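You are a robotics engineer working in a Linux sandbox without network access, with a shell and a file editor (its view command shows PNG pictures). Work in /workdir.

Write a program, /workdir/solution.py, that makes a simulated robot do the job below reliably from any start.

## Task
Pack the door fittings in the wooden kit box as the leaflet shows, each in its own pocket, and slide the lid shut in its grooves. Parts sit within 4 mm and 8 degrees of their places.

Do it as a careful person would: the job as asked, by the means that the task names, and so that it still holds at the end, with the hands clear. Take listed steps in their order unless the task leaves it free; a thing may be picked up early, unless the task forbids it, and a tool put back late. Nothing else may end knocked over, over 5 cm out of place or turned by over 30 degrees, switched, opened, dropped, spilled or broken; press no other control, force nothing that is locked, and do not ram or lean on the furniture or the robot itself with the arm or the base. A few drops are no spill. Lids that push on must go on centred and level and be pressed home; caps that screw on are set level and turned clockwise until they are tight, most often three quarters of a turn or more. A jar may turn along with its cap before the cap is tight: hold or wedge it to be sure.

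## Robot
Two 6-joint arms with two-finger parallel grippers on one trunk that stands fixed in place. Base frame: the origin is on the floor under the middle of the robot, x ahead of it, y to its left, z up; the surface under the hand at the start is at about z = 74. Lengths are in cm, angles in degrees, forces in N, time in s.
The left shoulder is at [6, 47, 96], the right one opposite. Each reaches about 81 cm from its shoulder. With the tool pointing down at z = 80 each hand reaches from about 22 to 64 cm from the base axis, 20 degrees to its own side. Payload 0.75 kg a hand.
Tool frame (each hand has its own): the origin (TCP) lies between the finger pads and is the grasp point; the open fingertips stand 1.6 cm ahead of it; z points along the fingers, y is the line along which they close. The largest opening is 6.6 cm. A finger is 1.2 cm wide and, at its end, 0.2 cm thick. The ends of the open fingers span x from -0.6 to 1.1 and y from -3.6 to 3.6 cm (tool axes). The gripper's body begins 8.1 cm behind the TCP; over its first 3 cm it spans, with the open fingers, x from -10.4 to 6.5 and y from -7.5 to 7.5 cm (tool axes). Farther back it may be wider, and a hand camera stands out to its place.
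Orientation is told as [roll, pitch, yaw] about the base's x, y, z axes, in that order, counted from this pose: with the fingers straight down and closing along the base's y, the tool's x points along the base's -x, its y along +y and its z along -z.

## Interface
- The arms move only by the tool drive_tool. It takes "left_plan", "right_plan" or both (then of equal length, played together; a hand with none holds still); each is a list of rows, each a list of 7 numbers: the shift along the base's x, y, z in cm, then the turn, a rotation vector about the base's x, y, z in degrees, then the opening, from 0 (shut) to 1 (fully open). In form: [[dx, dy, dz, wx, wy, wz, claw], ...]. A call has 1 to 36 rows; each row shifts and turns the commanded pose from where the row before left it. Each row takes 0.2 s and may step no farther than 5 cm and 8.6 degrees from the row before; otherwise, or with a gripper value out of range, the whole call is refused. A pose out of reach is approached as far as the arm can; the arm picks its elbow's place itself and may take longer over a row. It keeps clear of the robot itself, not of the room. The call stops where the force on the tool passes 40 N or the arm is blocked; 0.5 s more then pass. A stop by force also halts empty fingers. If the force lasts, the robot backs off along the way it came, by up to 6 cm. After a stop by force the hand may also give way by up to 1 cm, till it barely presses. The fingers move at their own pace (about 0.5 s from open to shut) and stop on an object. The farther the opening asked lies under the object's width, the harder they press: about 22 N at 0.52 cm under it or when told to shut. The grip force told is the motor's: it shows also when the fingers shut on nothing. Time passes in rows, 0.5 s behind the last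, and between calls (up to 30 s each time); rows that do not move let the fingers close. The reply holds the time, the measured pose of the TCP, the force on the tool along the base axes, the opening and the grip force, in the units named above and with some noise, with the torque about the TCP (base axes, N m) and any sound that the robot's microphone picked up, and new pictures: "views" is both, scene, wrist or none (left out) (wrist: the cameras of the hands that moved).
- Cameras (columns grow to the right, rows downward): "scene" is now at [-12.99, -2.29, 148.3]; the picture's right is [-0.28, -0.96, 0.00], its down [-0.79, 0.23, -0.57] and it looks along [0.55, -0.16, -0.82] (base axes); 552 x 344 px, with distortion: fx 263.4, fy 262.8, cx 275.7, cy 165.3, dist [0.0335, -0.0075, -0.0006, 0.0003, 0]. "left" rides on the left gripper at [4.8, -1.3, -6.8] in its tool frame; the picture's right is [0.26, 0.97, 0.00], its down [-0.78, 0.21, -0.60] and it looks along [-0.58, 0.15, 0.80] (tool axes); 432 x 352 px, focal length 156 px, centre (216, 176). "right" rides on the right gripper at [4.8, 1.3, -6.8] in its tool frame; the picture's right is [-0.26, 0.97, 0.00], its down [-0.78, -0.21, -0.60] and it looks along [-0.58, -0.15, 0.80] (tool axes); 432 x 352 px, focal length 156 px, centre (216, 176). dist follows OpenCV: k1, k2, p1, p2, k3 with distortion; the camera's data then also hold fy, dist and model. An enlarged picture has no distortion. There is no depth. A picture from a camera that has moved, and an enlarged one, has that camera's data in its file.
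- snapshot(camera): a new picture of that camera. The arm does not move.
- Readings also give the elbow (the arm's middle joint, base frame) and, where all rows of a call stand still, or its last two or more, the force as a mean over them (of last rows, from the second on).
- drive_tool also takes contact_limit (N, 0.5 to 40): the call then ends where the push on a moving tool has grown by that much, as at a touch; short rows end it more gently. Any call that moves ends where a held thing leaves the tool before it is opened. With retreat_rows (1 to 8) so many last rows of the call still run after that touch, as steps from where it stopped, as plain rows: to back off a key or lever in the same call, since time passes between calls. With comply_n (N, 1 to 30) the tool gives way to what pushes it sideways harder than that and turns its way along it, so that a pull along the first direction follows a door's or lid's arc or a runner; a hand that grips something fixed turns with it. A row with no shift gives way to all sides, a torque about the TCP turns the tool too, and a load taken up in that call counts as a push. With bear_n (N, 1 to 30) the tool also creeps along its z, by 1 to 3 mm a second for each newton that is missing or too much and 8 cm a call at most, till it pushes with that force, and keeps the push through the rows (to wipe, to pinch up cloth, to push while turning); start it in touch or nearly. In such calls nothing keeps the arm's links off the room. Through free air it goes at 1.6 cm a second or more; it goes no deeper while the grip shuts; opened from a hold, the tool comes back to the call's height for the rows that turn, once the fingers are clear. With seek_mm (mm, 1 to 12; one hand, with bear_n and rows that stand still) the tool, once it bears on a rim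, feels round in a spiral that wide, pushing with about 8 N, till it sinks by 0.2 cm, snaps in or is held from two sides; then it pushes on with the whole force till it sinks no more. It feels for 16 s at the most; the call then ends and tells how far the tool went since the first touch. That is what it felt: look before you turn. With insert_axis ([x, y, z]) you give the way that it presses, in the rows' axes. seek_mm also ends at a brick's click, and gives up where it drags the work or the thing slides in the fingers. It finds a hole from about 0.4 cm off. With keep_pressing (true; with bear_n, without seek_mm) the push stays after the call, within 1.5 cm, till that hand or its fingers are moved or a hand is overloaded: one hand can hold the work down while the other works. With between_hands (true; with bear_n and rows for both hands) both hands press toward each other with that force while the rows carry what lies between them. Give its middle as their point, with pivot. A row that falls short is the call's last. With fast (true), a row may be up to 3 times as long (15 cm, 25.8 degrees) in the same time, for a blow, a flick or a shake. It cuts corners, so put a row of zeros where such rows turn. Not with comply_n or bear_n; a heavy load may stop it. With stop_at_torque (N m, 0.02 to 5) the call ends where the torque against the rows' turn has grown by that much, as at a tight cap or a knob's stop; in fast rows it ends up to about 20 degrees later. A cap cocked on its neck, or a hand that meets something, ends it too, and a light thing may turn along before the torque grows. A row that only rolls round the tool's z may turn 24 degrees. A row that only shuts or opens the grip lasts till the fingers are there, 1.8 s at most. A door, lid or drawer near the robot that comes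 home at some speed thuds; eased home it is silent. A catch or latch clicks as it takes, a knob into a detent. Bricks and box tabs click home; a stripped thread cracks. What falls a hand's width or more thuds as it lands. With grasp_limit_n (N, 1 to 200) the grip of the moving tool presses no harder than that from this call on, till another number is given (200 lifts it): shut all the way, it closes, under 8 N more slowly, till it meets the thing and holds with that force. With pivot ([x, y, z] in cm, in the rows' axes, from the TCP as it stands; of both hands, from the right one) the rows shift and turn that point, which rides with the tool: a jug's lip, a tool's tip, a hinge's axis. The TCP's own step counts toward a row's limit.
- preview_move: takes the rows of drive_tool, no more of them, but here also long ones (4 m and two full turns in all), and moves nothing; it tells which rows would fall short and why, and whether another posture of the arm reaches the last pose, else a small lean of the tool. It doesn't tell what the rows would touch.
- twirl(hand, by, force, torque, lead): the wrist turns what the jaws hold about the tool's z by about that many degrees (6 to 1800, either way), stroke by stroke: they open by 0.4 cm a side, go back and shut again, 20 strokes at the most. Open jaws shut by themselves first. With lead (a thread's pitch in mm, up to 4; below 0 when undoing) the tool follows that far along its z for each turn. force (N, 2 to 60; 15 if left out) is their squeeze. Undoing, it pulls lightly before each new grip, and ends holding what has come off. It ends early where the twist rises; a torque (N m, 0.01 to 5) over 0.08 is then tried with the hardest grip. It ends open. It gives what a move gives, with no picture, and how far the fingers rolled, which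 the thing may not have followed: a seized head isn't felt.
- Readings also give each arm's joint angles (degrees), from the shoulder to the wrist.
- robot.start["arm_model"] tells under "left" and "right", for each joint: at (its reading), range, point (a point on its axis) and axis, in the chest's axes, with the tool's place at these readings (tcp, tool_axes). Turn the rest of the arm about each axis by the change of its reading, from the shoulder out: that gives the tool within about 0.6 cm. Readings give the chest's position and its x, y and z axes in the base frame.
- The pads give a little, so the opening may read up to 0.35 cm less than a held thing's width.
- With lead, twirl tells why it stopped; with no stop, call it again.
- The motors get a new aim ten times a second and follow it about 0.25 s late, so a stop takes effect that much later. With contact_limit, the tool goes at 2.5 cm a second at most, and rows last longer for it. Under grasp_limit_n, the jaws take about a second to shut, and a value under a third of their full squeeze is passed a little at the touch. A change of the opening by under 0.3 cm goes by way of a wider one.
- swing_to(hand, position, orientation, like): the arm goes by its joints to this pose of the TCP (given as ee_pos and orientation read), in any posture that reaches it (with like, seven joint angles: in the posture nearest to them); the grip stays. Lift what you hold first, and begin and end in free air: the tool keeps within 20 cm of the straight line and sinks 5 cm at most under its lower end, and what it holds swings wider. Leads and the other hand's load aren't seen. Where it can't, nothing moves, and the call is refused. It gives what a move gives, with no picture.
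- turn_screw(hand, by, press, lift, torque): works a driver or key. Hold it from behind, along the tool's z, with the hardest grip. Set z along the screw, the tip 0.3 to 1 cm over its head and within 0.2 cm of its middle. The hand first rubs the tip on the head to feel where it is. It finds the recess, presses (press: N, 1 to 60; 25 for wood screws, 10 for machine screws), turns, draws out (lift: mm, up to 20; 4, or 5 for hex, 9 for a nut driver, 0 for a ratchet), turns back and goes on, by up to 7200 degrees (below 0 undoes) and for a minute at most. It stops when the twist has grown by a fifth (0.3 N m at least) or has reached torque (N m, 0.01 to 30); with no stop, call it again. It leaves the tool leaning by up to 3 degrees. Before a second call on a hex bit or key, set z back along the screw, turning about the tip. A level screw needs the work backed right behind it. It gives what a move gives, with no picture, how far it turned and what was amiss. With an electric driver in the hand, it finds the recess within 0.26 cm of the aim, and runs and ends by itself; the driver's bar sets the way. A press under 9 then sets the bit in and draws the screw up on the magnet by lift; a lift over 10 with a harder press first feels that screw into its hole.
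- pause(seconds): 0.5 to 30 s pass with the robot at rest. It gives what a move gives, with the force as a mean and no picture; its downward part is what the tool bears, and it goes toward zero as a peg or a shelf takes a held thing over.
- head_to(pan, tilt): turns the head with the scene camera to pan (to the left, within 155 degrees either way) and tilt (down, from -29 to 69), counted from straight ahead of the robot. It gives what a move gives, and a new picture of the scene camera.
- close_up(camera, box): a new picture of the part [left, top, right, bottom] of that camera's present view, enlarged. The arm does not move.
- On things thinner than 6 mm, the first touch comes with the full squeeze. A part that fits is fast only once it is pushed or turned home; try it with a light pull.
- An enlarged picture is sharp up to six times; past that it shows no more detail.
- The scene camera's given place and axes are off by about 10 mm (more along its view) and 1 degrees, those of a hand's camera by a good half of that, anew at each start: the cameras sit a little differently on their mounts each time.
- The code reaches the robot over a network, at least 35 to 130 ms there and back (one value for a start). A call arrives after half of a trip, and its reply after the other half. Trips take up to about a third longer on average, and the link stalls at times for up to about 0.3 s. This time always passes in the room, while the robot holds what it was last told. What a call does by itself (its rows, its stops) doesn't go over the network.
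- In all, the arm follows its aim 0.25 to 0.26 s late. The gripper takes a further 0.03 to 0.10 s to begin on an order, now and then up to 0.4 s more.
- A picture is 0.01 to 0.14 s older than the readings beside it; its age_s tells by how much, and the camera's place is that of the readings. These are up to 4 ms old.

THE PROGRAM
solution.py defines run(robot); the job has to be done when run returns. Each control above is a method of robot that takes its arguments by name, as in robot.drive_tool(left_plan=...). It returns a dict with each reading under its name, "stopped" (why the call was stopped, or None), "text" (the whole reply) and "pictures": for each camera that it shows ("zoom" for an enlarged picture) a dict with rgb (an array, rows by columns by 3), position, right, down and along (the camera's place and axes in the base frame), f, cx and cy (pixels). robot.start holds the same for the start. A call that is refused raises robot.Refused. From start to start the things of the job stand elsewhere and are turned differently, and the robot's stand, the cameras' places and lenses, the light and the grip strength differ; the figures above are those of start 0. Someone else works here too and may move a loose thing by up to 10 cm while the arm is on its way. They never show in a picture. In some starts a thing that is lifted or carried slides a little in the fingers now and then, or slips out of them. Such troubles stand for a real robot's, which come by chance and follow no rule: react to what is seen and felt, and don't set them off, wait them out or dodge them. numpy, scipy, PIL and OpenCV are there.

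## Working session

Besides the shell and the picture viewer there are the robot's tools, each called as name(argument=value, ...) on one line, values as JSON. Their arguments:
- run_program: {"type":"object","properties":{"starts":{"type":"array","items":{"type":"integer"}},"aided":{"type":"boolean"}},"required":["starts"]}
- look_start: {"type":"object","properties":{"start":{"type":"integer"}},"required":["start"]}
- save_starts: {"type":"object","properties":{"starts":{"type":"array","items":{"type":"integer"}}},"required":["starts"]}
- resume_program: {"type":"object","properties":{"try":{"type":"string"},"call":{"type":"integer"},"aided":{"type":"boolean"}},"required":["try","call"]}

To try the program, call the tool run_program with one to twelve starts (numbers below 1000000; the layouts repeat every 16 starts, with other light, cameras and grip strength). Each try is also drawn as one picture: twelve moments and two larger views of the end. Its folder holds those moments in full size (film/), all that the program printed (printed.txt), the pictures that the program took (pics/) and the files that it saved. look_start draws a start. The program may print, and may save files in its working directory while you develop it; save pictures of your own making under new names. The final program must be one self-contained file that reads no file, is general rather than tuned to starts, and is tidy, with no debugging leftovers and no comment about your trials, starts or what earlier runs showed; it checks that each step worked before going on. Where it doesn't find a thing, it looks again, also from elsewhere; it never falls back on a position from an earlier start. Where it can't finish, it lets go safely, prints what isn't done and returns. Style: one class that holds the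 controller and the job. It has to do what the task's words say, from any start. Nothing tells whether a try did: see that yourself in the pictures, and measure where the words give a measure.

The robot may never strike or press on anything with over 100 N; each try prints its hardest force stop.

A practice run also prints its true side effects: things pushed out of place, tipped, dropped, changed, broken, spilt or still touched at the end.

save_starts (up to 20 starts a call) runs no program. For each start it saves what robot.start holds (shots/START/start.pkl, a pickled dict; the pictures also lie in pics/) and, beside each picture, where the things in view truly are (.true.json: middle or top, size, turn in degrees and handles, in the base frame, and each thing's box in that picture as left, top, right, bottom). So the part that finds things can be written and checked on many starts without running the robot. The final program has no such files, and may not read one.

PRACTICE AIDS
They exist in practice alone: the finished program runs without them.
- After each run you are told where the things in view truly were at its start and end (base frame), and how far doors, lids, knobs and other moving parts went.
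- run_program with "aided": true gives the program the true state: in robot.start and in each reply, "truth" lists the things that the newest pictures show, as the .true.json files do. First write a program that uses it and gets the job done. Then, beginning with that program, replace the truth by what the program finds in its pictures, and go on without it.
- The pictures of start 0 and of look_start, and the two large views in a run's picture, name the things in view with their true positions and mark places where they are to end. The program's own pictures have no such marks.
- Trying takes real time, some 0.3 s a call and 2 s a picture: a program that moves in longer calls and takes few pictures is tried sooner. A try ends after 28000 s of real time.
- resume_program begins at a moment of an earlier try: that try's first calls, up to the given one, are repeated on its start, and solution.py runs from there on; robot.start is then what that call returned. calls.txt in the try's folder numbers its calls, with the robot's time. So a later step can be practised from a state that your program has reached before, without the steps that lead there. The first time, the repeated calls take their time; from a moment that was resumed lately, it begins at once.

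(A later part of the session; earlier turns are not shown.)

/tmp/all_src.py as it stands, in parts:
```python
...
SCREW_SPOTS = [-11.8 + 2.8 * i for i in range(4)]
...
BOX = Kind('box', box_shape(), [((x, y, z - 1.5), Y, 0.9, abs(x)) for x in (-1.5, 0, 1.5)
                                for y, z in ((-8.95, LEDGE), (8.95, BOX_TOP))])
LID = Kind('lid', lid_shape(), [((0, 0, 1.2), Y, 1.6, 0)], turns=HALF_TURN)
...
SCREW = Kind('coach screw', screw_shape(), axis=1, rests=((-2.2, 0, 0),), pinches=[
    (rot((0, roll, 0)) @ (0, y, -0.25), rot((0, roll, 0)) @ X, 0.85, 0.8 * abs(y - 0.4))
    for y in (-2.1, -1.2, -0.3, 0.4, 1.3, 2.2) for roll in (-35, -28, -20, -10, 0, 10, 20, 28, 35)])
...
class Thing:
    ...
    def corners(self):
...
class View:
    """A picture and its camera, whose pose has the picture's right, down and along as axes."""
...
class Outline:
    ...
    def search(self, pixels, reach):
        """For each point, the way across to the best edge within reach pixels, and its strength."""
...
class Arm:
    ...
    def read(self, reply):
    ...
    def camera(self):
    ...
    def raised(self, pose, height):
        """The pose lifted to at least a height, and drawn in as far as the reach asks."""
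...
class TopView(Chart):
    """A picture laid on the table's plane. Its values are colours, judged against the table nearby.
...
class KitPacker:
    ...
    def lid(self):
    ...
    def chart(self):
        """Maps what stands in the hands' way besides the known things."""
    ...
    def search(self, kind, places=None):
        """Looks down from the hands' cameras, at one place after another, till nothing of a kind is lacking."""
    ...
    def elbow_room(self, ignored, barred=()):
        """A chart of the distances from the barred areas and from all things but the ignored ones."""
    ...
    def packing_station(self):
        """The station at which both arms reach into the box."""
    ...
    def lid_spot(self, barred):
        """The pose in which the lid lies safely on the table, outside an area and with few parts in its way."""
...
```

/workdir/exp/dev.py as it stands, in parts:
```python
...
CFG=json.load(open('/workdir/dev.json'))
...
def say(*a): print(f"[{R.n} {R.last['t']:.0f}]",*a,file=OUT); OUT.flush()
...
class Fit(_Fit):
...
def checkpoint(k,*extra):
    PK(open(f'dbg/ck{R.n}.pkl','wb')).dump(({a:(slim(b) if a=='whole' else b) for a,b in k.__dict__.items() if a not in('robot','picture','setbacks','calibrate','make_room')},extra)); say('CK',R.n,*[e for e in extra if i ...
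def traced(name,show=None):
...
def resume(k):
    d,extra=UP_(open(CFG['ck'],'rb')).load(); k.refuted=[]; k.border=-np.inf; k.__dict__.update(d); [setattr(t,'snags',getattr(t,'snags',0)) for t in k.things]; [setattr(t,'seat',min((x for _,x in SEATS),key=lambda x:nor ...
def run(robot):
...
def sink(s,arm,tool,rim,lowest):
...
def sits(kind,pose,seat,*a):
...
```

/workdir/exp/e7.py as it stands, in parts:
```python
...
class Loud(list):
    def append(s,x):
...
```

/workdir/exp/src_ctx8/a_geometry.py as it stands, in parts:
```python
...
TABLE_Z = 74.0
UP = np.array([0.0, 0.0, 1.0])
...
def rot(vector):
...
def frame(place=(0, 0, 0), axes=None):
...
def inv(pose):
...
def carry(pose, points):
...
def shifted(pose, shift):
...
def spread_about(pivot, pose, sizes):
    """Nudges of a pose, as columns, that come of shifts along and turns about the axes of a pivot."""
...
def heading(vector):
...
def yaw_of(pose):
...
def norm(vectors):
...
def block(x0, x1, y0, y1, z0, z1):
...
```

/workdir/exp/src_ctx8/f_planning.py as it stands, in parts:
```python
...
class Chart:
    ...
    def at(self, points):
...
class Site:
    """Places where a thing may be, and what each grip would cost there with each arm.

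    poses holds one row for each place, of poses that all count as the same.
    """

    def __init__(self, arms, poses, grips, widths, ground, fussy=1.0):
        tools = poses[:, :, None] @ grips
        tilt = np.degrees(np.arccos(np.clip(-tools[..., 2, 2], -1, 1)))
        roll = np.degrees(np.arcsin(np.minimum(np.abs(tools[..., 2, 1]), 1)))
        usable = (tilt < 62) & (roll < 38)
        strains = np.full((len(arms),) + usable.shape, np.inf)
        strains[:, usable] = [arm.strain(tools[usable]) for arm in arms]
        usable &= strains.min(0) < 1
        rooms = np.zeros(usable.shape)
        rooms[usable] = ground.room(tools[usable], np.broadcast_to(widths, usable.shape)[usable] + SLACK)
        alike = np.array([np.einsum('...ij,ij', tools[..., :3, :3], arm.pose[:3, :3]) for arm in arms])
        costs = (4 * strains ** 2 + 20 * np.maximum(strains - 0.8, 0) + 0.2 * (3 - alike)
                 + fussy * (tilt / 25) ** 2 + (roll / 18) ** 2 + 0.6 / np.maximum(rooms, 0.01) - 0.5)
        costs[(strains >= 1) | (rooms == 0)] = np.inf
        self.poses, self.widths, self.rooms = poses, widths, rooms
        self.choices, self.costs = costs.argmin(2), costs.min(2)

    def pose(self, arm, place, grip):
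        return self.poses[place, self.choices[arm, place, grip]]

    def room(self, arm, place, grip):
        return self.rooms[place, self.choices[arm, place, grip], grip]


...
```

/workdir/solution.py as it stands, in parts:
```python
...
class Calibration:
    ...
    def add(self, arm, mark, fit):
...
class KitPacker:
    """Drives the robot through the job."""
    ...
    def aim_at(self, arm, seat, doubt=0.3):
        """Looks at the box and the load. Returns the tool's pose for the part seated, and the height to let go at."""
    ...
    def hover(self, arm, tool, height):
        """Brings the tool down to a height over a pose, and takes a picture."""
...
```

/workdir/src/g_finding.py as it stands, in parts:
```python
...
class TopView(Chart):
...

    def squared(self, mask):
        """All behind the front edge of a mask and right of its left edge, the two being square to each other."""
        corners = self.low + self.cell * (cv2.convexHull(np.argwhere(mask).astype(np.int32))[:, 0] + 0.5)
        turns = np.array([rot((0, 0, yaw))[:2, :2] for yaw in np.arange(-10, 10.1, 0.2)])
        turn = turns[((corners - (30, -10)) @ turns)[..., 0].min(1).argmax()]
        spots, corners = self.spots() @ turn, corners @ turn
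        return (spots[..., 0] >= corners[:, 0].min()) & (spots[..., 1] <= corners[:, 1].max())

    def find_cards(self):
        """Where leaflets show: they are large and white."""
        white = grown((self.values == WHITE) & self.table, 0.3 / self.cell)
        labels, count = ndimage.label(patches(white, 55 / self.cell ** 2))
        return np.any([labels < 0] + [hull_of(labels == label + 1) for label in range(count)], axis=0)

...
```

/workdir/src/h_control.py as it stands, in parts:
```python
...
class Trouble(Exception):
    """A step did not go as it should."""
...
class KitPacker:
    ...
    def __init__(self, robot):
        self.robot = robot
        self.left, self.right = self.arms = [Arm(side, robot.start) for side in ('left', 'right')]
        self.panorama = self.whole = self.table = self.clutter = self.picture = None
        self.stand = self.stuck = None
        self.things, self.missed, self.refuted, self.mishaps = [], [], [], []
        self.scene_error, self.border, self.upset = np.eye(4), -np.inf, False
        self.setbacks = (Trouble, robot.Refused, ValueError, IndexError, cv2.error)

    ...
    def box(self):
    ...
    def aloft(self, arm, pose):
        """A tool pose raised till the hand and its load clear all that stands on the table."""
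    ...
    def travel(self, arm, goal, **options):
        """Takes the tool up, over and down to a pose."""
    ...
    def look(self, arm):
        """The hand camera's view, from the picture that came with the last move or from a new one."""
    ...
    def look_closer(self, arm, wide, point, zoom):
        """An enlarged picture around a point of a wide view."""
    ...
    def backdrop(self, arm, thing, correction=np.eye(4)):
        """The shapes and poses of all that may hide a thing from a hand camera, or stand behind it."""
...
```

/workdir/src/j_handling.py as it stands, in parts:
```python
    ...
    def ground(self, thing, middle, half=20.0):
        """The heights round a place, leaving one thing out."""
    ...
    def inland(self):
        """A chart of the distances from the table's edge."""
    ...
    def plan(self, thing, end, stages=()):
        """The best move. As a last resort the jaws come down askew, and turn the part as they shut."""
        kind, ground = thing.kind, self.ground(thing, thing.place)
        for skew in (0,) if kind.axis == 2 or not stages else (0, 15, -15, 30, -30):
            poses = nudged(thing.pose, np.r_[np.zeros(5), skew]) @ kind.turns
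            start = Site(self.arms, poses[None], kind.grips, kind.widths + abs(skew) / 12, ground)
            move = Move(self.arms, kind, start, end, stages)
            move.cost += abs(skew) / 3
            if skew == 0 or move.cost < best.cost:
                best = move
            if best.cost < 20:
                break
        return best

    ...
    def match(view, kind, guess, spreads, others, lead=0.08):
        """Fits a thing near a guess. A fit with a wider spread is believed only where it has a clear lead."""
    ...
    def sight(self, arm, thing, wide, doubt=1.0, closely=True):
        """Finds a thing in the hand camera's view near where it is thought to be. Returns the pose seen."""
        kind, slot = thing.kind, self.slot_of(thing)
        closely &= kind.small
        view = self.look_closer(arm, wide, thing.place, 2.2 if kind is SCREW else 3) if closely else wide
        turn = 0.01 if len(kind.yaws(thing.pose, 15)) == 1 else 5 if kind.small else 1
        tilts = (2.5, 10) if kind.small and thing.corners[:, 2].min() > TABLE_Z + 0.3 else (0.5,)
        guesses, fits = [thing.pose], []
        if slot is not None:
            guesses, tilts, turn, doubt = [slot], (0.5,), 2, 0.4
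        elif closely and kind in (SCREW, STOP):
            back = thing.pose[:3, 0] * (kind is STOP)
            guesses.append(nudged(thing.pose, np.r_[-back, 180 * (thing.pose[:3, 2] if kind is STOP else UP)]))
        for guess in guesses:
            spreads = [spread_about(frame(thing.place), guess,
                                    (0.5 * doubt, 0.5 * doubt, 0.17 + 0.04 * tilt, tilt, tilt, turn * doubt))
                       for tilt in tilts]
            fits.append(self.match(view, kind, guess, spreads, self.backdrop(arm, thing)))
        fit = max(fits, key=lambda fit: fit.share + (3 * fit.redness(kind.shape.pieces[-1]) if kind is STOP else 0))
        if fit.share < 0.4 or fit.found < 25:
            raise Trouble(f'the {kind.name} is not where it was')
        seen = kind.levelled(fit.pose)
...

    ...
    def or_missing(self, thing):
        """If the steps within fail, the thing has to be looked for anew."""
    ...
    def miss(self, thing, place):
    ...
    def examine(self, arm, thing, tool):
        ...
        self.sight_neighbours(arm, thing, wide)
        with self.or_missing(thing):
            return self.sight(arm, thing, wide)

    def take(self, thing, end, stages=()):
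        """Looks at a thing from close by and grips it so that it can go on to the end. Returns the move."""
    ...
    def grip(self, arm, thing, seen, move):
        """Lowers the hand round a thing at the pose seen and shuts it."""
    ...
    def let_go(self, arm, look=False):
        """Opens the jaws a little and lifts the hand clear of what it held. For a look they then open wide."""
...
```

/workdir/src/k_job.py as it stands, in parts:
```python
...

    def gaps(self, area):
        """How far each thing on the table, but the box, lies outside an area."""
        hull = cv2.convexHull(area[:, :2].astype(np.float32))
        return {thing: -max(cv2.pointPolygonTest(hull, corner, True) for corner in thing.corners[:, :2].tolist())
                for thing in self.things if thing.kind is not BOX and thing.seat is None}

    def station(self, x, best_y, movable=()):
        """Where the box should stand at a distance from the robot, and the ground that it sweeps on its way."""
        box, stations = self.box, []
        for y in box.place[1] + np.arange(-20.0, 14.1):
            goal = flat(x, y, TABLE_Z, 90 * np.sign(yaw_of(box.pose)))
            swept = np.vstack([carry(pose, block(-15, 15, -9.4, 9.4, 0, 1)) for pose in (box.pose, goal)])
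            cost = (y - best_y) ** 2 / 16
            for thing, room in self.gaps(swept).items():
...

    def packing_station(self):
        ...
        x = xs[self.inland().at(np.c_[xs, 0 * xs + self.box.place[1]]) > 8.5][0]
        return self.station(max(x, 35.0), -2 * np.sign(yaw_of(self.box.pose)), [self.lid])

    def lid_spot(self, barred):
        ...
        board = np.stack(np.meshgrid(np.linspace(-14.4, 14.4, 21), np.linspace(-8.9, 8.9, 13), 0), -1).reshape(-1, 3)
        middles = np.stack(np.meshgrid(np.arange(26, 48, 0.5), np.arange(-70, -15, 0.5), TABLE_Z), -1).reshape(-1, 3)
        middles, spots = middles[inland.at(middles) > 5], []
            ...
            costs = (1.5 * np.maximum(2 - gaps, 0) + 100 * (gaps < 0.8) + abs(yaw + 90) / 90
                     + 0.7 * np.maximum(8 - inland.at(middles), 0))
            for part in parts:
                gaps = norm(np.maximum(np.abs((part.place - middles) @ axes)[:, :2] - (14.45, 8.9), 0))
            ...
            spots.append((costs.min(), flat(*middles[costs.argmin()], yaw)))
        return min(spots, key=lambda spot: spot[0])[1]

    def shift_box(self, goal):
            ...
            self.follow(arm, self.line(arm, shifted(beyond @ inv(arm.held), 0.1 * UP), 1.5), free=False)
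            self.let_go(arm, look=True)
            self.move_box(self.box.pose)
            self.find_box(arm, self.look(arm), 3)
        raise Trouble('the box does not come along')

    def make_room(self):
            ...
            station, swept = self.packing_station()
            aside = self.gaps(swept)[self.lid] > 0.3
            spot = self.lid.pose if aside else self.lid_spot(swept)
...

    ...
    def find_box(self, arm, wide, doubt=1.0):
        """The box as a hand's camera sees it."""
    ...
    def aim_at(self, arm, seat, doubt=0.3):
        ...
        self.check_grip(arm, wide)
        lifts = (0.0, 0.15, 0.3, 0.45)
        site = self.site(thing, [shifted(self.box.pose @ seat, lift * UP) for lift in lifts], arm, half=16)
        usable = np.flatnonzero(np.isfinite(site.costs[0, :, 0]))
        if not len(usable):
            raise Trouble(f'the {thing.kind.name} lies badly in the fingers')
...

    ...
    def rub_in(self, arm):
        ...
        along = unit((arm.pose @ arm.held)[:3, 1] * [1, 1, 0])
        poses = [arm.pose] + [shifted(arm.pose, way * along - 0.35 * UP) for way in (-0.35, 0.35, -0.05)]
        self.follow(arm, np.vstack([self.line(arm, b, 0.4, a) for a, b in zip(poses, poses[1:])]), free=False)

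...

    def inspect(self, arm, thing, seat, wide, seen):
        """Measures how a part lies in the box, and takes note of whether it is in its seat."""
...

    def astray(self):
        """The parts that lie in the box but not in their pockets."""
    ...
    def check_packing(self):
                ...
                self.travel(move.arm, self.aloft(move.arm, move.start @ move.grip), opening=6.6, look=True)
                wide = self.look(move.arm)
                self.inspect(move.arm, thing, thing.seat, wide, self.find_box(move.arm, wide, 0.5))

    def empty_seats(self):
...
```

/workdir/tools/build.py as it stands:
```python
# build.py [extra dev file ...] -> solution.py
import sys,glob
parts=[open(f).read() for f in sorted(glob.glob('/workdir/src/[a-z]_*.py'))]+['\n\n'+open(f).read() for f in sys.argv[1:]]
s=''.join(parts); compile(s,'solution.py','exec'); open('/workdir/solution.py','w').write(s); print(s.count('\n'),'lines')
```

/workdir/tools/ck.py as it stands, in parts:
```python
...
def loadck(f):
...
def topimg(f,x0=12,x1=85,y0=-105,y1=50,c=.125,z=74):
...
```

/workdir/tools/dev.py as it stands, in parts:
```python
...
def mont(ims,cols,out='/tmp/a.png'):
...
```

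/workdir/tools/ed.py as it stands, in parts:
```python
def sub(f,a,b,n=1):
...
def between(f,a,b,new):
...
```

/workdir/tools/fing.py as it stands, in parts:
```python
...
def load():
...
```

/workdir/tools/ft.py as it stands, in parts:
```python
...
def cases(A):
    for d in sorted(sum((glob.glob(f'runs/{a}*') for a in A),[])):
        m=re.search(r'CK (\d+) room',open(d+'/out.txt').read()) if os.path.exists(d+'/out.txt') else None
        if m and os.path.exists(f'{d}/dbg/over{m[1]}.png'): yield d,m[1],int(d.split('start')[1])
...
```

```bash
cd /workdir; cat tools/cl.py tools/ed.py; sed -n 1,110p src/e_arm.py
```

```text
# cl.py run:ck:over ... -> top view with clutter (red low, magenta tall), table (green), things (cyan)
import sys; A=sys.argv[1:]; sys.argv=sys.argv[:1]
exec(open('/workdir/tools/ck.py').read())
ims=[]
for a in A:
    r,c,o=a.split(':'); k=loadck(f'runs/{r}/dbg/ck{c}.pkl'); im,P=topimg(f'runs/{r}/dbg/over{o}.png',14,88,-100,54,.2); im=im.copy(); px=lambda p:(int((54-p[1])/.2),int((88-p[0])/.2))
    for m,col in ((k.clutter.at(P)>75,(0,0,255)),(k.clutter.at(P)>85,(255,0,255)),(k.table.at(P)>0,(0,255,0))):
        cv2.drawContours(im,cv2.findContours(m.astype(np.uint8),cv2.RETR_LIST,cv2.CHAIN_APPROX_NONE)[0],-1,col,1)
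    for th in k.things: cv2.polylines(im,[cv2.convexHull(np.array([px(p) for p in th.corners]))],True,(255,255,0),1)
    ims.append(im)
mont(ims,min(len(ims),2))
def sub(f,a,b,n=1):
    f='/workdir/'+f; s=open(f).read(); assert s.count(a)>=1,(f,a); open(f,'w').write(s.replace(a,b) if n==0 else s.replace(a,b,n))
def between(f,a,b,new):
    f='/workdir/'+f; s=open(f).read(); i=s.index(a); j=s.index(b,i) if b else len(s); open(f,'w').write(s[:i]+new+s[j:])


# ---------------------------------------------------------------- arms

STILL = np.array([0.025, 0.05, 0.07, 0.1, 0.08, 0.15])


def spins(axis, angles):
    """Turns about one of the three axes, for an array of angles."""
    cos, sin = np.cos(np.radians(angles)), np.sin(np.radians(angles))
    i, j = (axis + 1) % 3, (axis + 2) % 3
    turns = np.zeros(np.shape(angles) + (3, 3))
    turns[..., axis, axis] = 1
    turns[..., i, i], turns[..., i, j], turns[..., j, i], turns[..., j, j] = cos, -sin, sin, cos
    return turns


class Arm:
    """The geometry of an arm, its state, and what has been learned of its errors.

    Its joints are the bearing, the rise of the upper arm, the bend of the elbow, and the roll,
    bend and roll of the wrist. The true joints are the read ones plus offsets. A joint moves only
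    when its aim leads it by sag plus or minus play, which is how the friction shows.
    """
    TOOL = np.array([[0.0, 0, 1], [0, 1, 0], [-1, 0, 0]])
    DOWN = np.diag([-1.0, 1, -1])

    def __init__(self, side, start):
        model = start['arm_model'][side]
        points = np.array(model['point'])
        self.side, self.sign = side, 1 if side == 'left' else -1
        self.shoulder = points[1] + start['chest position']
        self.upper, self.fore = norm(points[3] - points[1]), norm(points[5] - points[3])
        self.hand = norm(model['tcp'] - points[5])
        self.offsets = np.zeros(6)
        self.read(start)
        self.lowest_rise = self.joints[1] - (model['range'][1][1] - model['at'][1])
        self.aim, self.claw = self.joints + self.sag(self.joints), 1.0
        self.load, self.held, self.width = None, None, None
        self.told_mount = inv(self.pose) @ told_pose(start['pictures'][side])
        self.mount = self.told_mount

    def read(self, reply):
        axes = Rotation.from_euler('xyz', reply[self.side + '_orientation'], degrees=True).as_matrix()
        self.joints = self.inverse(frame(reply[self.side + '_ee_pos'], axes @ self.DOWN))
        self.opening, self.force = reply[self.side + '_opening'], np.array(reply[self.side + '_wrist_force'])

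    @property
    def pose(self):
        return self.forward(self.joints + self.offsets)

    @property
    def camera(self):
        return self.pose @ self.mount

    def skin(self, tool):
        """Points on the hand and on what it holds, with the tool at a pose."""
        load = [] if self.load is None else [carry(self.held, self.load.kind.shape.corners)]
        return carry(tool, np.vstack([hand_at(self.opening)] + load))

    def shapes(self):
        """Rough shapes and poses of the fingers, the hand and the forearm, to tell what they hide."""
        bearing, rise, elbow = (self.joints + self.offsets)[:3]
        fore = frame(carry(self.pose, -self.hand * UP), spins(2, bearing) @ spins(1, elbow - rise))
        return [(fingers_shape(self.opening), self.pose), (HAND_BULK, self.pose), (FOREARM_BULK, fore)]

    def forward(self, joints):
        bearing, rise, elbow, roll, bend, spin = np.moveaxis(joints, -1, 0)
        upper, fore = spins(2, bearing) @ spins(1, -rise), spins(2, bearing) @ spins(1, elbow - rise)
        hand = fore @ spins(0, roll) @ spins(1, bend) @ spins(0, spin)
        poses = np.tile(np.eye(4), np.shape(bearing) + (1, 1))
        poses[..., :3, :3] = hand @ self.TOOL
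        poses[..., :3, 3] = (self.shoulder + self.upper * upper[..., 0] + self.fore * fore[..., 0]
                             + self.hand * hand[..., 0])
        return poses

    def inverse(self, poses):
        """The joints for tool poses; a pose out of reach gives a straight elbow."""
        wrist = poses[..., :3, 3] - self.hand * poses[..., :3, 2] - self.shoulder
        bearing = np.degrees(np.arctan2(wrist[..., 1], wrist[..., 0]))
        elbow = np.arccos(np.clip((norm(wrist) ** 2 - self.upper ** 2 - self.fore ** 2)
                                  / (2 * self.upper * self.fore), -1, 1))
        rise = np.degrees(np.arctan2(wrist[..., 2], norm(wrist[..., :2]))
                          + np.arctan2(self.fore * np.sin(elbow), self.upper + self.fore * np.cos(elbow)))
        fore = spins(2, bearing) @ spins(1, np.degrees(elbow) - rise)
        hand = np.swapaxes(fore, -1, -2) @ poses[..., :3, :3] @ self.TOOL.T
        rest = np.degrees([elbow, np.arctan2(hand[..., 1, 0], -hand[..., 2, 0]),
                           np.arccos(np.clip(hand[..., 0, 0], -1, 1)),
                           np.arctan2(hand[..., 0, 1], hand[..., 0, 2])])
        return np.stack([bearing, rise, *rest], -1)

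    def strain(self, poses):
        """Zero for poses well within reach, one at the border of what may be asked, more beyond."""
        _, rise, elbow, roll, bend, spin = np.moveaxis(self.inverse(poses), -1, 0)
        return np.max([0 * rise, (45 - elbow) / 23, (elbow - 135) / 15, (self.lowest_rise + 7.3 - rise) / 6,
                       (np.abs(roll) - 50) / 50, (35 - bend) / 23, (bend - 108) / 12,
                       (np.abs(spin) - 140) / 25], axis=0)

    def raised(self, pose, height):
        """The pose lifted to at least a height, and drawn in as far as the reach asks."""
        pose = shifted(pose, UP * max(height - pose[2, 3], 0))
        wrist = pose[:3, 3] - self.hand * pose[:3, 2] - self.shoulder
        reach = np.sqrt((0.982 * (self.upper + self.fore)) ** 2 - wrist[2] ** 2)
        return shifted(pose, unit(wrist * [1, 1, 0]) * min(reach - norm(wrist[:2]), 0))

    @staticmethod
    def sag(joints):
        upper, fore = np.cos(np.radians([joints[1], joints[1] - joints[2]]))
        return np.array([0, 1.1 * upper + 0.45 * fore, -0.45 * fore, 0, 0, 0])
```

```bash
cd /workdir; rm -rf exp/src_ctx10; cp -r src exp/src_ctx10; cat > /tmp/e.py <<'EOF'
exec(open('/workdir/tools/ed.py').read())
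# fix 3
between('src/g_finding.py','    def squared(self, mask):','    def find_cards','''    def squared(self, mask):
        """All behind the straight part of a mask's front edge, and right of a left edge that is square to it."""
        spots, columns, votes = self.spots(), np.flatnonzero(mask.any(0))[::4], []
        front = spots[mask.argmax(0)[columns], columns]
        for yaw in np.arange(-10, 10.1, 0.2):
            depths = front @ rot((0, 0, yaw))[:2, 0]
            support = np.exp(-((depths[:, None] - depths) / 0.3) ** 2).sum(1)
            votes.append((support.max(), yaw, depths[support.argmax()]))
        _, yaw, edge = max(votes)
        spots = spots @ rot((0, 0, yaw))[:2, :2]
        return (spots[..., 0] >= edge - self.cell) & (spots[..., 1] <= spots[mask][:, 1].max())

''')
# fix 4
sub('src/f_planning.py','''    poses holds one row for each place, of poses that all count as the same.
    """

    def __init__(self, arms, poses, grips, widths, ground, fussy=1.0):''','''    poses holds one row for each place, of poses that all count as the same.
    A grip costs more where it is like one of the shunned poses of the tool.
    """

    def __init__(self, arms, poses, grips, widths, ground, fussy=1.0, shunned=()):''')
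sub('src/f_planning.py','''        alike = np.array([np.einsum('...ij,ij', tools[..., :3, :3], arm.pose[:3, :3]) for arm in arms])
        costs = (4 * strains ** 2 + 20 * np.maximum(strains - 0.8, 0) + 0.2 * (3 - alike)
                 + fussy * (tilt / 25) ** 2 + (roll / 18) ** 2 + 0.6 / np.maximum(rooms, 0.01) - 0.5)
''','''        turns = np.array([turned_by(tools, arm.pose) for arm in arms])
        costs = (4 * strains ** 2 + 20 * np.maximum(strains - 0.8, 0) + 0.4 * (1 - np.cos(np.radians(turns)))
                 + fussy * (tilt / 25) ** 2 + (roll / 18) ** 2 + 0.6 / np.maximum(rooms, 0.01) - 0.5)
        for tool in shunned:
            costs += 5 * ((norm(tools[..., :3, 3] - tool[:3, 3]) < 3) & (turned_by(tools, tool) < 25))
''')
sub('src/j_handling.py','kind.widths + abs(skew) / 12, ground)','kind.widths + abs(skew) / 12, ground, 1.0, self.shunned)')
sub('src/j_handling.py','''        with self.or_missing(thing):
            self.grip(arm, thing, seen, move)
        return move
''','''        self.shunned.append(move.start @ move.grip)
        with self.or_missing(thing):
            self.grip(arm, thing, seen, move)
        self.shunned.pop()
        return move
''')
sub('src/h_control.py','self.things, self.missed, self.refuted, self.mishaps = [], [], [], []','self.things, self.missed, self.refuted, self.shunned, self.mishaps = [], [], [], [], []')
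sub('exp/dev.py','k.refuted=[];','k.refuted=[]; k.shunned=[];')
# fix 1
between('src/k_job.py','        lifts = (0.0, 0.15, 0.3, 0.45)','        if not len(usable):','''        goals, lifts = self.box.pose @ seat @ thing.kind.turns, (0.0, 0.15, 0.3, 0.45)
        goals = goals[turned_by(goals, thing.pose) < turned_by(goals, thing.pose).min() + 20]
        site = Site([arm], np.array([[shifted(goal, lift * UP) for goal in goals] for lift in lifts]),
                    inv(arm.held)[None], np.array([arm.opening]), self.ground(thing, goals[0, :3, 3], 16))
        usable = np.flatnonzero(np.isfinite(site.costs[0, :, 0]))
''')
# fix 2
between('src/k_job.py','    def gaps(self, area):','    def station','''    def gaps(self, area):
        """How far each thing on the table, but the box, lies outside an area."""
        def outside(points, others):
            hull = cv2.convexHull(others[:, :2].astype(np.float32))
            return -max(cv2.pointPolygonTest(hull, point, True) for point in points[:, :2].tolist())

        return {thing: min(outside(thing.corners, area), outside(area, thing.corners))
                for thing in self.things if thing.kind is not BOX and thing.seat is None}

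''')
sub('src/k_job.py','''            swept = np.vstack([carry(pose, block(-15, 15, -9.4, 9.4, 0, 1)) for pose in (box.pose, goal)])
''','''            swept = np.vstack([carry(box.pose, block(-14.6, 14.6, -9, 9, 0, 1)),
                               carry(goal, block(-15, 15, -9.4, 9.4, 0, 1))])
''')
sub('src/k_job.py','''-2 * np.sign(yaw_of(self.box.pose)), [self.lid])''','''-2 * np.sign(yaw_of(self.box.pose)), [self.lid] * (self.stand is None))''')
sub('src/k_job.py','''np.arange(-70, -15, 0.5), TABLE_Z)''','''np.arange(-62, -15, 0.5), TABLE_Z)''')
sub('src/k_job.py','''                     + 0.7 * np.maximum(8 - inland.at(middles), 0))''','''                     + 0.7 * np.maximum(8 - inland.at(middles), 0)
                     + 0.5 * np.maximum(self.border - 12 - middles[:, 1], 0))''')
sub('src/k_job.py','''        return min(spots, key=lambda spot: spot[0])[1]
''','''        cost, spot = min(spots, key=lambda spot: spot[0])
        if cost > 100:
            raise Trouble('there is no room for the lid')
        return spot
''')
sub('src/k_job.py','''aside = self.gaps(swept)[self.lid] > 0.3''','''aside = self.gaps(swept)[self.lid] > (0.3 if self.stand is None else -0.5)''')
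sub('src/j_handling.py','''        tilts = (2.5, 10) if kind.small and thing.corners[:, 2].min() > TABLE_Z + 0.3 else (0.5,)
''','''        raised = kind.small and thing.corners[:, 2].min() > TABLE_Z + 0.3
        tilts = (2.5, 10) if raised else (0.5, 4) if kind is LID else (0.5,)
''')
sub('src/j_handling.py','''                                    (0.5 * doubt, 0.5 * doubt, 0.17 + 0.04 * tilt, tilt, tilt, turn * doubt))
                       for tilt in tilts]
            fits.append(self.match(view, kind, guess, spreads, self.backdrop(arm, thing)))''','''                                    (0.5 * doubt, 0.5 * doubt, 0.17 + 0.01 * tilt * max(kind.radius, 4),
                                     tilt, tilt, turn * doubt)) for tilt in tilts]
            fits.append(self.match(view, kind, guess, spreads, self.backdrop(arm, thing), 0.08 if kind.small else 0.2))''')
# fix 5
sub('src/k_job.py','for way in (-0.35, 0.35, -0.05)]','for way in (-0.5, 0.55, -0.05)]')
between('src/k_job.py','    def inspect(self, arm','    def astray','''    def side_view(self, arm, seat):
        """The tool's pose, swung about a screw's slot till a head that rides on the rim would show beside it."""
        slot = self.box.pose @ seat
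        aside, _, above = carry(inv(slot), arm.camera[:3, 3])
        swings = np.array((28, -28) if seat[0, 3] > SCREW_SPOTS[0] else (28,)) - heading((above, aside))
        tools = [self.aloft(arm, slot @ frame(axes=rot((0, swing, 0))) @ inv(slot) @ arm.pose) for swing in swings]
        return arm.raised(min(tools, key=arm.strain), 0)

    def inspect(self, arm, thing, seat):
        """Measures how a part lies in the box, and takes note of whether it is in its seat."""
        kind, lies = thing.kind, [seat]
        if kind is SCREW:
            self.travel(arm, self.side_view(arm, seat), opening=6.6, look=True)
            lies += [seat @ frame((0, way, 0.32), rot((-5.5, 0, 0))) for way in (-0.2, 0.25)]
        wide = self.look(arm)
        seen = self.find_box(arm, wide, 0.7)
        correction = seen @ inv(self.box.pose)
        view = self.look_closer(arm, wide, carry(seen, seat[:3, 3]), 2.2 if kind is SCREW else 3)
        free, others = np.r_[np.ones(3), np.arange(3) != kind.axis] + 0.01, self.backdrop(arm, thing, correction)
        fit = max((Fit([view], kind.shape, guess, spread_about(guess, guess, free * (0.06, 0.06, 0.08, 1, 1, 1)), others)
                   for guess in seen @ lies), key=lambda fit: fit.share)
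        if fit.share < 0.73:
            loose = Fit([view], kind.shape, fit.guess,
                        spread_about(fit.guess, fit.guess, free * (0.3, 0.3, 0.6, 12, 12, 4)), others)
            fit = loose if loose.share > fit.share + 0.2 and loose.found > 0.8 * fit.found else fit
        thing.seat, thing.pose = None, inv(correction) @ fit.pose
        if fit.share < 0.42:
            self.miss(thing, thing.place)
            raise Trouble(f'the {kind.name} is not in its pocket')
        if self.sits(kind, inv(seen) @ fit.pose, seat):
            thing.seat, thing.pose = seat, self.box.pose @ seat

''')
sub('src/k_job.py','''                self.let_go(arm, look=True)
                wide = self.look(arm)
                self.inspect(arm, thing, seat, wide, self.find_box(arm, wide, 0.5))
''','''                self.let_go(arm, look=kind is not SCREW)
                self.inspect(arm, thing, seat)
''')
sub('src/k_job.py','''                wide = self.look(move.arm)
                self.inspect(move.arm, thing, thing.seat, wide, self.find_box(move.arm, wide, 0.5))
''','''                self.inspect(move.arm, thing, thing.seat)
''')
EOF
python3 /tmp/e.py; sed -n 1,127p src/a_geometry.py
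```

```text
"""Packs the door fittings into the kit box as the leaflet shows and slides the lid shut.

Lengths are in cm and angles in degrees. Poses are 4 x 4 matrices.
"""
import contextlib
import copy

import cv2
import numpy as np
from scipy import ndimage
from scipy.optimize import least_squares
from scipy.spatial import ConvexHull
from scipy.spatial.transform import Rotation

TABLE_Z = 74.0
UP = np.array([0.0, 0.0, 1.0])


# ---------------------------------------------------------------- geometry

def rot(vector):
    return Rotation.from_rotvec(np.radians(vector)).as_matrix()


def rotvec(matrix):
    return np.degrees(Rotation.from_matrix(matrix[:3, :3]).as_rotvec())


def frame(place=(0, 0, 0), axes=None):
    pose = np.eye(4)
    pose[:3, 3] = place
    if axes is not None:
        pose[:3, :3] = axes
    return pose


def flat(x, y, z, yaw):
    return frame((x, y, z), rot((0, 0, yaw)))


def inv(pose):
    return frame(-pose[:3, :3].T @ pose[:3, 3], pose[:3, :3].T)


def carry(pose, points):
    return np.asarray(points, float) @ pose[:3, :3].T + pose[:3, 3]


def shifted(pose, shift):
    return frame(pose[:3, 3] + shift, pose[:3, :3])


def nudged(pose, step):
    """The pose shifted by step[:3] and turned about its own origin by step[3:]."""
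    return frame(pose[:3, 3] + step[:3], rot(step[3:]) @ pose[:3, :3])


def gap(goal, pose):
    """The step that nudges pose onto goal."""
    return np.r_[goal[:3, 3] - pose[:3, 3], rotvec(goal[:3, :3] @ pose[:3, :3].T)]


def spread_about(pivot, pose, sizes):
    """Nudges of a pose, as columns, that come of shifts along and turns about the axes of a pivot."""
    shifts, turns = pivot[:3, :3] * sizes[:3], pivot[:3, :3] * sizes[3:]
    swings = np.cross(np.radians(turns.T), pose[:3, 3] - pivot[:3, 3]).T
    return np.block([[shifts, swings], [np.zeros((3, 3)), turns]])


def heading(vector):
    return np.degrees(np.arctan2(vector[1], vector[0]))


def yaw_of(pose):
    return heading(pose[:3, 0])


def angle_between(a, b):
    return np.degrees(np.arccos(np.clip(np.dot(a, b) / norm(a) / norm(b), -1, 1)))


def wrap(angle, period=360.0):
    return (angle + period / 2) % period - period / 2


def norm(vectors):
    return np.linalg.norm(vectors, axis=-1)


def unit(vectors):
    return vectors / np.maximum(norm(vectors), 1e-9)[..., None]


def circle(x, y, radius, corners=32, phase=0.0):
    turn = np.radians(phase) + np.arange(corners) * 2 * np.pi / corners
    return np.c_[x + radius * np.cos(turn), y + radius * np.sin(turn)]


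def rectangle(x0, x1, y0, y1):
    return np.array([[x0, y0], [x1, y0], [x1, y1], [x0, y1]], float)


def prism(outline, z0, z1):
    return np.vstack([np.c_[outline, np.full(len(outline), z)] for z in (z0, z1)])


def block(x0, x1, y0, y1, z0, z1):
    return prism(rectangle(x0, x1, y0, y1), z0, z1)


def bevelled(x0, x1, y0, y1, z0, z1, bevel):
    return np.vstack([block(x0 + x, x1 - x, y0 + y, y1 - y, z0 + z, z1 - z) for x, y, z in bevel * (1 - np.eye(3))])


def turned(profile, corners=24, phase=0.0):
    """Corners of a round piece about z, from pairs of (z, radius)."""
    return np.vstack([np.c_[circle(0, 0, r, corners, phase), np.full(corners, z)] for z, r in profile])


def dotted(segments, spacing):
    """Points spread along line segments, and the direction at each."""
    points, ways = [], []
    for a, b in segments:
        count = max(1, int(round(norm(b - a) / spacing)))
        points.append(a + np.outer((np.arange(count) + 0.5) / count, b - a))
        ways.append(np.tile(unit(b - a), (count, 1)))
    return np.vstack(points), np.vstack(ways)
```

```bash
cd /workdir; cat > /tmp/e.py <<'EOF'
exec(open('/workdir/tools/ed.py').read())
sub('src/a_geometry.py','''def wrap(angle''','''def turned_by(poses, pose):
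    """The angles by which many poses are turned from one."""
    return np.degrees(np.arccos(np.clip((np.einsum('...ij,ij', poses[..., :3, :3], pose[:3, :3]) - 1) / 2, -1, 1)))


def wrap(angle''')
EOF
python3 /tmp/e.py; cat tools/ck.py; grep -l "CK .* room" runs/02[89]*/out.txt runs/030*/out.txt | wc -l
```

```text
__name__='x'
exec(open('/workdir/tools/fitv.py').read())
import io
class Loud(list): pass
class UP_(pickle.Unpickler):
    def persistent_load(s,p): return KINDS[p[1]] if p[0]=='k' else globals()[p[1]]
def loadck(f):
    d,e=UP_(open(f,'rb')).load(); k=KitPacker.__new__(KitPacker); k.refuted=[]; k.border=-np.inf; k.__dict__.update(d); return k
def topimg(f,x0=12,x1=85,y0=-105,y1=50,c=.125,z=74):
    p,pose=pickle.load(open(f[:-4]+'.pkl','rb')); p['rgb']=cv2.imread(f)[:,:,::-1]; v=View(p,pose)
    X_,Y_=np.meshgrid(np.arange(x1,x0,-c),np.arange(y1,y0,-c),indexing='ij'); P=np.dstack([X_,Y_,0*X_+z])
    return (255*(v.sample(v.project(P),v.rgb)[:,:,::-1]/255)**.7).astype(np.uint8),P
if __name__=='x' and len(sys.argv)>1:
    k=loadck('runs/014_start6/dbg/ck30.pkl'); O=sorted(glob.glob('runs/014_start6/dbg/over*.png'),key=lambda f:int(f.split('over')[1][:-4]))
    a,P=topimg(O[1]); b,_=topimg(O[2]); m=k.clutter.at(P)>75; a=a.copy()
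    cv2.drawContours(a,cv2.findContours(m.astype(np.uint8),cv2.RETR_LIST,cv2.CHAIN_APPROX_NONE)[0],-1,(0,0,255),1)
    cv2.drawContours(a,cv2.findContours((k.table.at(P)>0).astype(np.uint8),cv2.RETR_LIST,cv2.CHAIN_APPROX_NONE)[0],-1,(0,255,0),1)
    mont([a,b],1)
28
```

```bash
cd /workdir; cat > tools/lt2.py <<'EOF'
# lt2.py RUNS: table edge, station and lid spot from the first 'room' checkpoints
import sys,re; A=sys.argv[1:]; sys.argv=sys.argv[:1]
exec(open('/workdir/tools/ck.py').read())
ims=[]
for r in A:
    m=re.search(r'CK (\d+) room',open(f'runs/{r}/out.txt').read())
    if not m: continue
    c=int(m.group(1)); k=loadck(f'runs/{r}/dbg/ck{c}.pkl'); k.shunned=[]; k.stand=None
    o=max(n for n in (int(f.split('over')[1][:-4]) for f in glob.glob(f'runs/{r}/dbg/over*.png')) if n<=c)
    f=f'runs/{r}/dbg/over{o}.png'; p,pose=pickle.load(open(f[:-4]+'.pkl','rb')); p['rgb']=cv2.imread(f)[:,:,::-1]
    old=k.table; k.whole=TopView(View(p,pose),(8,-125),(90,58),0.25); k.border=np.median(k.whole.points[k.whole.line][:,1]); k.chart()
    edge=lambda t:[round(float(t.spots()[t.values[:,j].argmax(),j,0]),1) for j in (240,480,660)]
    st,swept=k.packing_station()
    try: spot=k.lid_spot(swept)
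    except Trouble: print(r,'NO SPOT'); spot=k.lid.pose
    blk=[th.kind.name.split()[-1] for area in (swept,carry(spot,LID.shape.corners)) for th,room in k.gaps(area).items() if th.kind.small and room<.6]
    print(r[4:],edge(old),edge(k.table),'line',round(k.border),'st',st[:2,3].round(),'spot',spot[:2,3],round(yaw_of(spot)),f"inl {k.inland().at(spot[:3,3]):.1f} room {k.elbow_room([t for t in k.things if t.kind.small]+[k.lid],[swept]).at(carry(spot,LID.shape.corners)).min():.1f}",blk)
    im,P=topimg(f,14,70,-90,10,.25); im=im.copy(); px=lambda p:(int((10-p[1])/.25),int((70-p[0])/.25))
    for m,col in ((k.clutter.at(P)>75,(0,0,255)),(k.table.at(P)>0,(0,255,0))):
        cv2.drawContours(im,cv2.findContours(m.astype(np.uint8),cv2.RETR_LIST,cv2.CHAIN_APPROX_NONE)[0],-1,col,1)
    cv2.polylines(im,[cv2.convexHull(np.array([px(p) for p in carry(spot,LID.shape.corners)]))],True,(255,255,0),1); cv2.putText(im,r[4:],(5,15),0,.5,(255,255,255)); ims.append(im)
mont(ims[:20],4)
EOF
time python3 tools/lt2.py $(cd runs; ls -d 030_* 029_start{0,12,13,15,24,25} 028_start{1,6,10,11,14,19} 026_start{4,5,7})
```

```text
start4 [24.4, 24.1, 8.1] [24.1, 24.1, 8.1] line -43 st [35. -2.] spot [ 32.  -42.5] -90 inl 8.2 room 2.0 ['disc', 'stop']
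start5 [25.1, 24.6, 8.1] [25.1, 24.6, 8.1] line -43 st [35. -5.] spot [ 31.5 -44.5] -72 inl 6.8 room 1.0 ['guide']
start7 [24.4, 24.4, 24.4] [24.6, 24.4, 24.1] line -33 st [35.  1.] spot [ 29.5 -33. ] -84 inl 5.5 room 2.0 ['disc']
start1 [23.6, 24.6, 8.1] [23.9, 24.6, 8.1] line -44 st [35. -5.] spot [ 32. -43.] -90 inl 8.2 room 2.2 ['pot']
start10 [24.9, 24.6, 24.1] [24.9, 24.4, 24.1] line -33 st [35.  6.] spot [ 31.5 -33. ] -78 inl 7.2 room 1.8 []
start11 [24.6, 24.6, 24.9] [24.4, 24.6, 24.9] line -33 st [35.  4.] spot [ 32.5 -32.5] -90 inl 8.2 room 2.0 ['pot', 'disc', 'guide']
start14 [22.9, 24.4, 8.1] [23.1, 24.4, 8.1] line -44 st [35. -5.] spot [ 31.5 -43. ] -90 inl 8.4 room 2.1 ['disc', 'disc', 'stop']
start19 [21.4, 21.6, 8.1] [22.4, 21.9, 8.1] line -37 st [35.  1.] spot [ 28.5 -38. ] -84 inl 6.8 room 1.0 ['stop', 'guide']
start6 [21.9, 22.4, 8.1] [22.9, 22.9, 8.1] line -38 st [35. -0.] spot [ 28.  -37.5] -90 inl 5.5 room 2.0 ['disc', 'disc']
start0 [24.6, 24.6, 8.1] [24.6, 24.4, 8.1] line -43 st [35. -5.] spot [ 32.5 -42.5] -90 inl 8.2 room 2.0 ['stop', 'stop']
start12 [24.6, 25.1, 8.1] [24.6, 24.9, 8.1] line -48 st [35. -9.] spot [ 30. -50.] -78 inl 5.8 room 1.2 ['guide']
start13 [21.4, 21.9, 22.1] [22.4, 22.1, 21.9] line -28 st [35.  5.] spot [ 28.  -27.5] -90 inl 6.2 room 2.0 ['pot', 'disc']
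start15 [25.1, 24.6, 8.1] [25.4, 24.4, 8.1] line -43 st [35. -4.] spot [ 32.5 -42.5] -90 inl 8.0 room 2.0 ['disc']
start24 [26.1, 25.1, 8.1] [25.9, 25.1, 8.1] line -42 st [35. -2.] spot [ 33.  -42.5] -84 inl 7.8 room 2.8 ['pot']
start25 [24.4, 25.1, 25.9] [24.1, 25.1, 25.6] line -33 st [35.  3.] spot [ 32. -33.] -84 inl 7.8 room 2.3 []
start17 [23.9, 24.6, 8.1] [23.6, 24.6, 8.1] line -44 st [35. -5.] spot [ 32. -43.] -90 inl 8.2 room 2.0 ['pot']
start20 [24.4, 24.1, 8.1] [24.1, 24.1, 8.1] line -43 st [35. -2.] spot [ 32.  -42.5] -90 inl 8.2 room 2.0 ['disc', 'stop']
start23 [24.4, 24.4, 24.4] [24.4, 24.4, 24.4] line -33 st [35.  1.] spot [ 29.5 -33. ] -84 inl 5.5 room 2.0 ['disc']
start26 [24.6, 24.6, 24.4] [24.6, 24.4, 24.4] line -33 st [35.  6.] spot [ 31. -33.] -78 inl 6.8 room 2.2 []
start29 [20.9, 21.4, 21.9] [22.1, 21.9, 21.6] line -28 st [35.  5.] spot [ 28. -27.] -90 inl 6.5 room 2.0 ['disc', 'pot']
start34 [29.9, 30.1, 8.1] [30.1, 30.1, 8.1] line -48 st [38. -3.] spot [ 35.5 -38.5] -114 inl 5.8 room 2.5 ['spacer', 'screw', 'stop']
start35 [20.6, 21.4, 21.6] [22.1, 21.6, 8.1] line -37 st [35.  1.] spot [ 28.5 -38. ] -84 inl 7.0 room 1.0 ['stop', 'guide']
start38 [21.4, 22.1, 8.1] [22.6, 22.6, 8.1] line -38 st [35. -1.] spot [ 28.  -37.5] -90 inl 5.8 room 2.0 ['disc', 'disc']
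real	1m0.282s
user	0m56.092s
sys	0m4.143s
```

View /tmp/a.png

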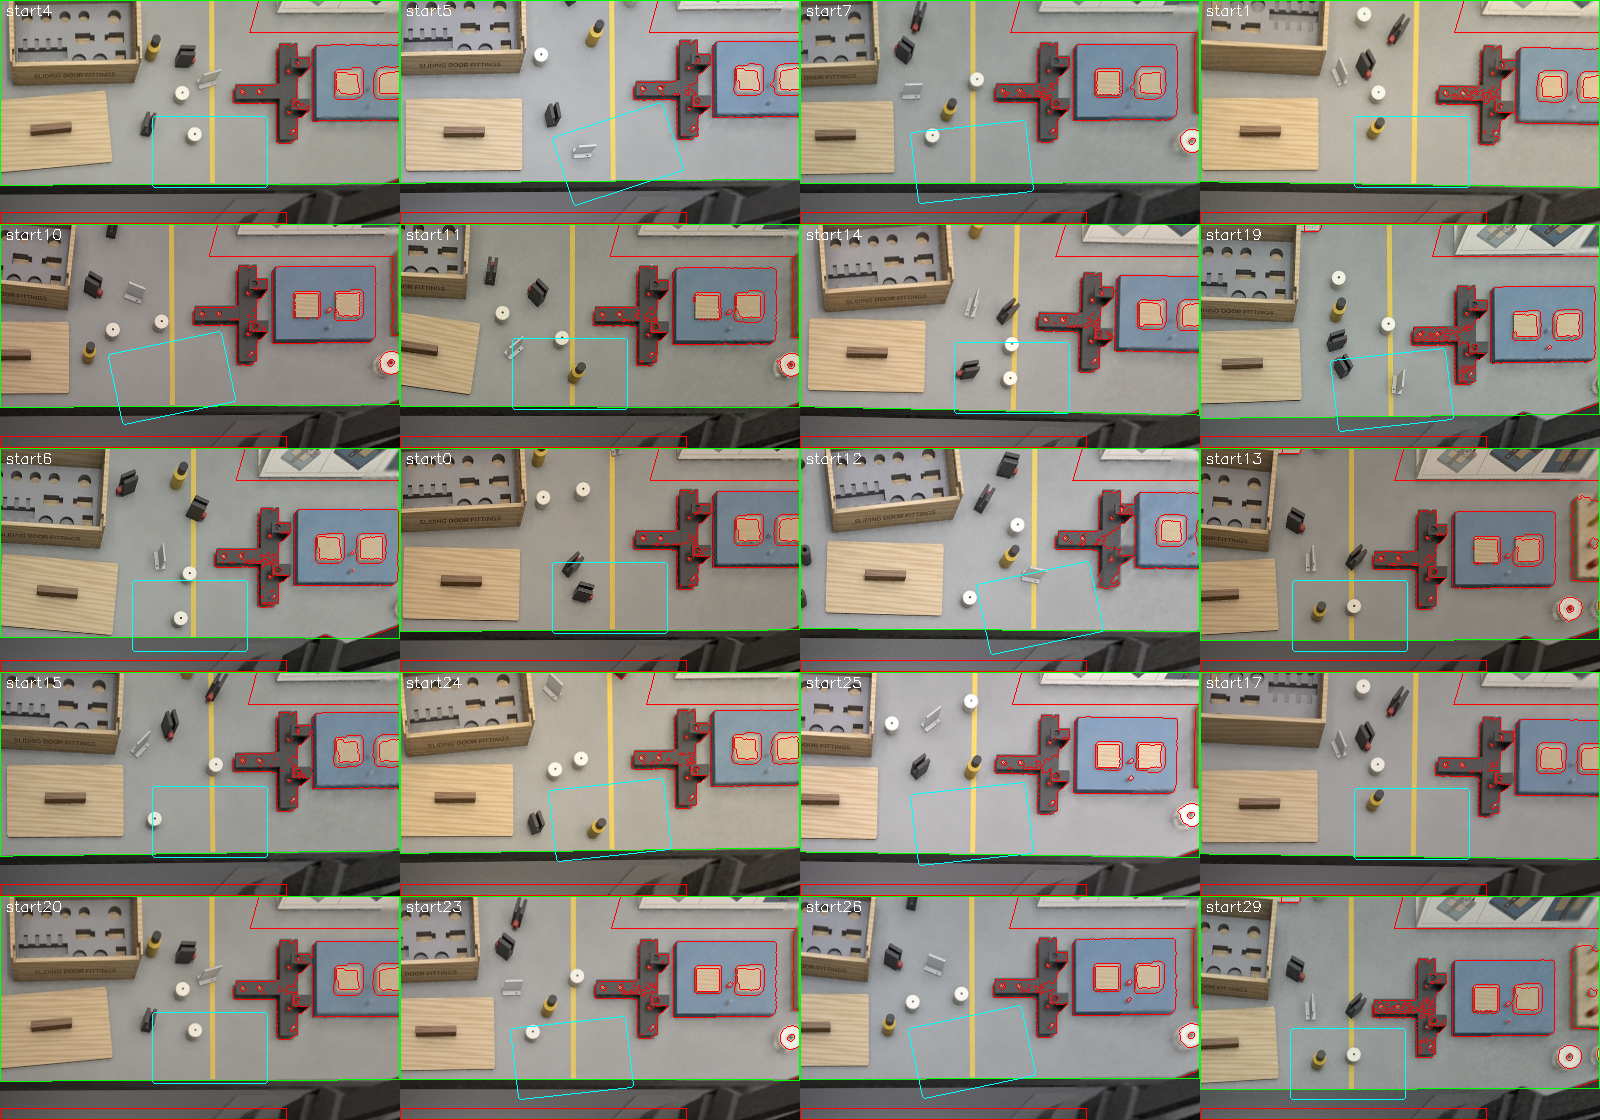

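```bash
cd /workdir; cat >> exp/e7.py <<'EOF'
_ins=KitPacker.insert; SPOILT=set()
def insert(s,arm,seat,goal):
    i=round((seat[0,3]+11.8)/2.8)
    if not (CFG.get('spoil') and arm.load.kind is SCREW and i in (0,2,3) and i not in SPOILT): return _ins(s,arm,seat,goal)
    SPOILT.add(i); say('SPOIL',i)
    s.travel(arm,s.aloft(arm,goal@inv(arm.held)),look=True); tool,lift=s.aim_at(arm,seat,1.0)
    off=s.box.pose[:3,1]*(.3 if i==2 else -.35); s.hover(arm,shifted(tool,off),1.06); tool,lift=s.aim_at(arm,seat)
    s.rub_in=lambda arm:None; s.sink(arm,shifted(tool,off),.71,lift); del s.rub_in
KitPacker.insert=insert
EOF
sed -i "s/if a not in('robot','picture','setbacks','calibrate','make_room')/if a not in('robot','picture','setbacks','calibrate','make_room','rub_in')/" exp/dev.py
echo '{"spoil":1}' > dev.json; python3 tools/build.py exp/dev.py exp/e7.py; python3 -c "exec(open('solution.py').read().split('import sys, pickle')[0])"; awk 'length>120' src/*.py
```

```text
2524 lines
        fit = max((Fit([view], kind.shape, guess, spread_about(guess, guess, free * (0.06, 0.06, 0.08, 1, 1, 1)), others)
```

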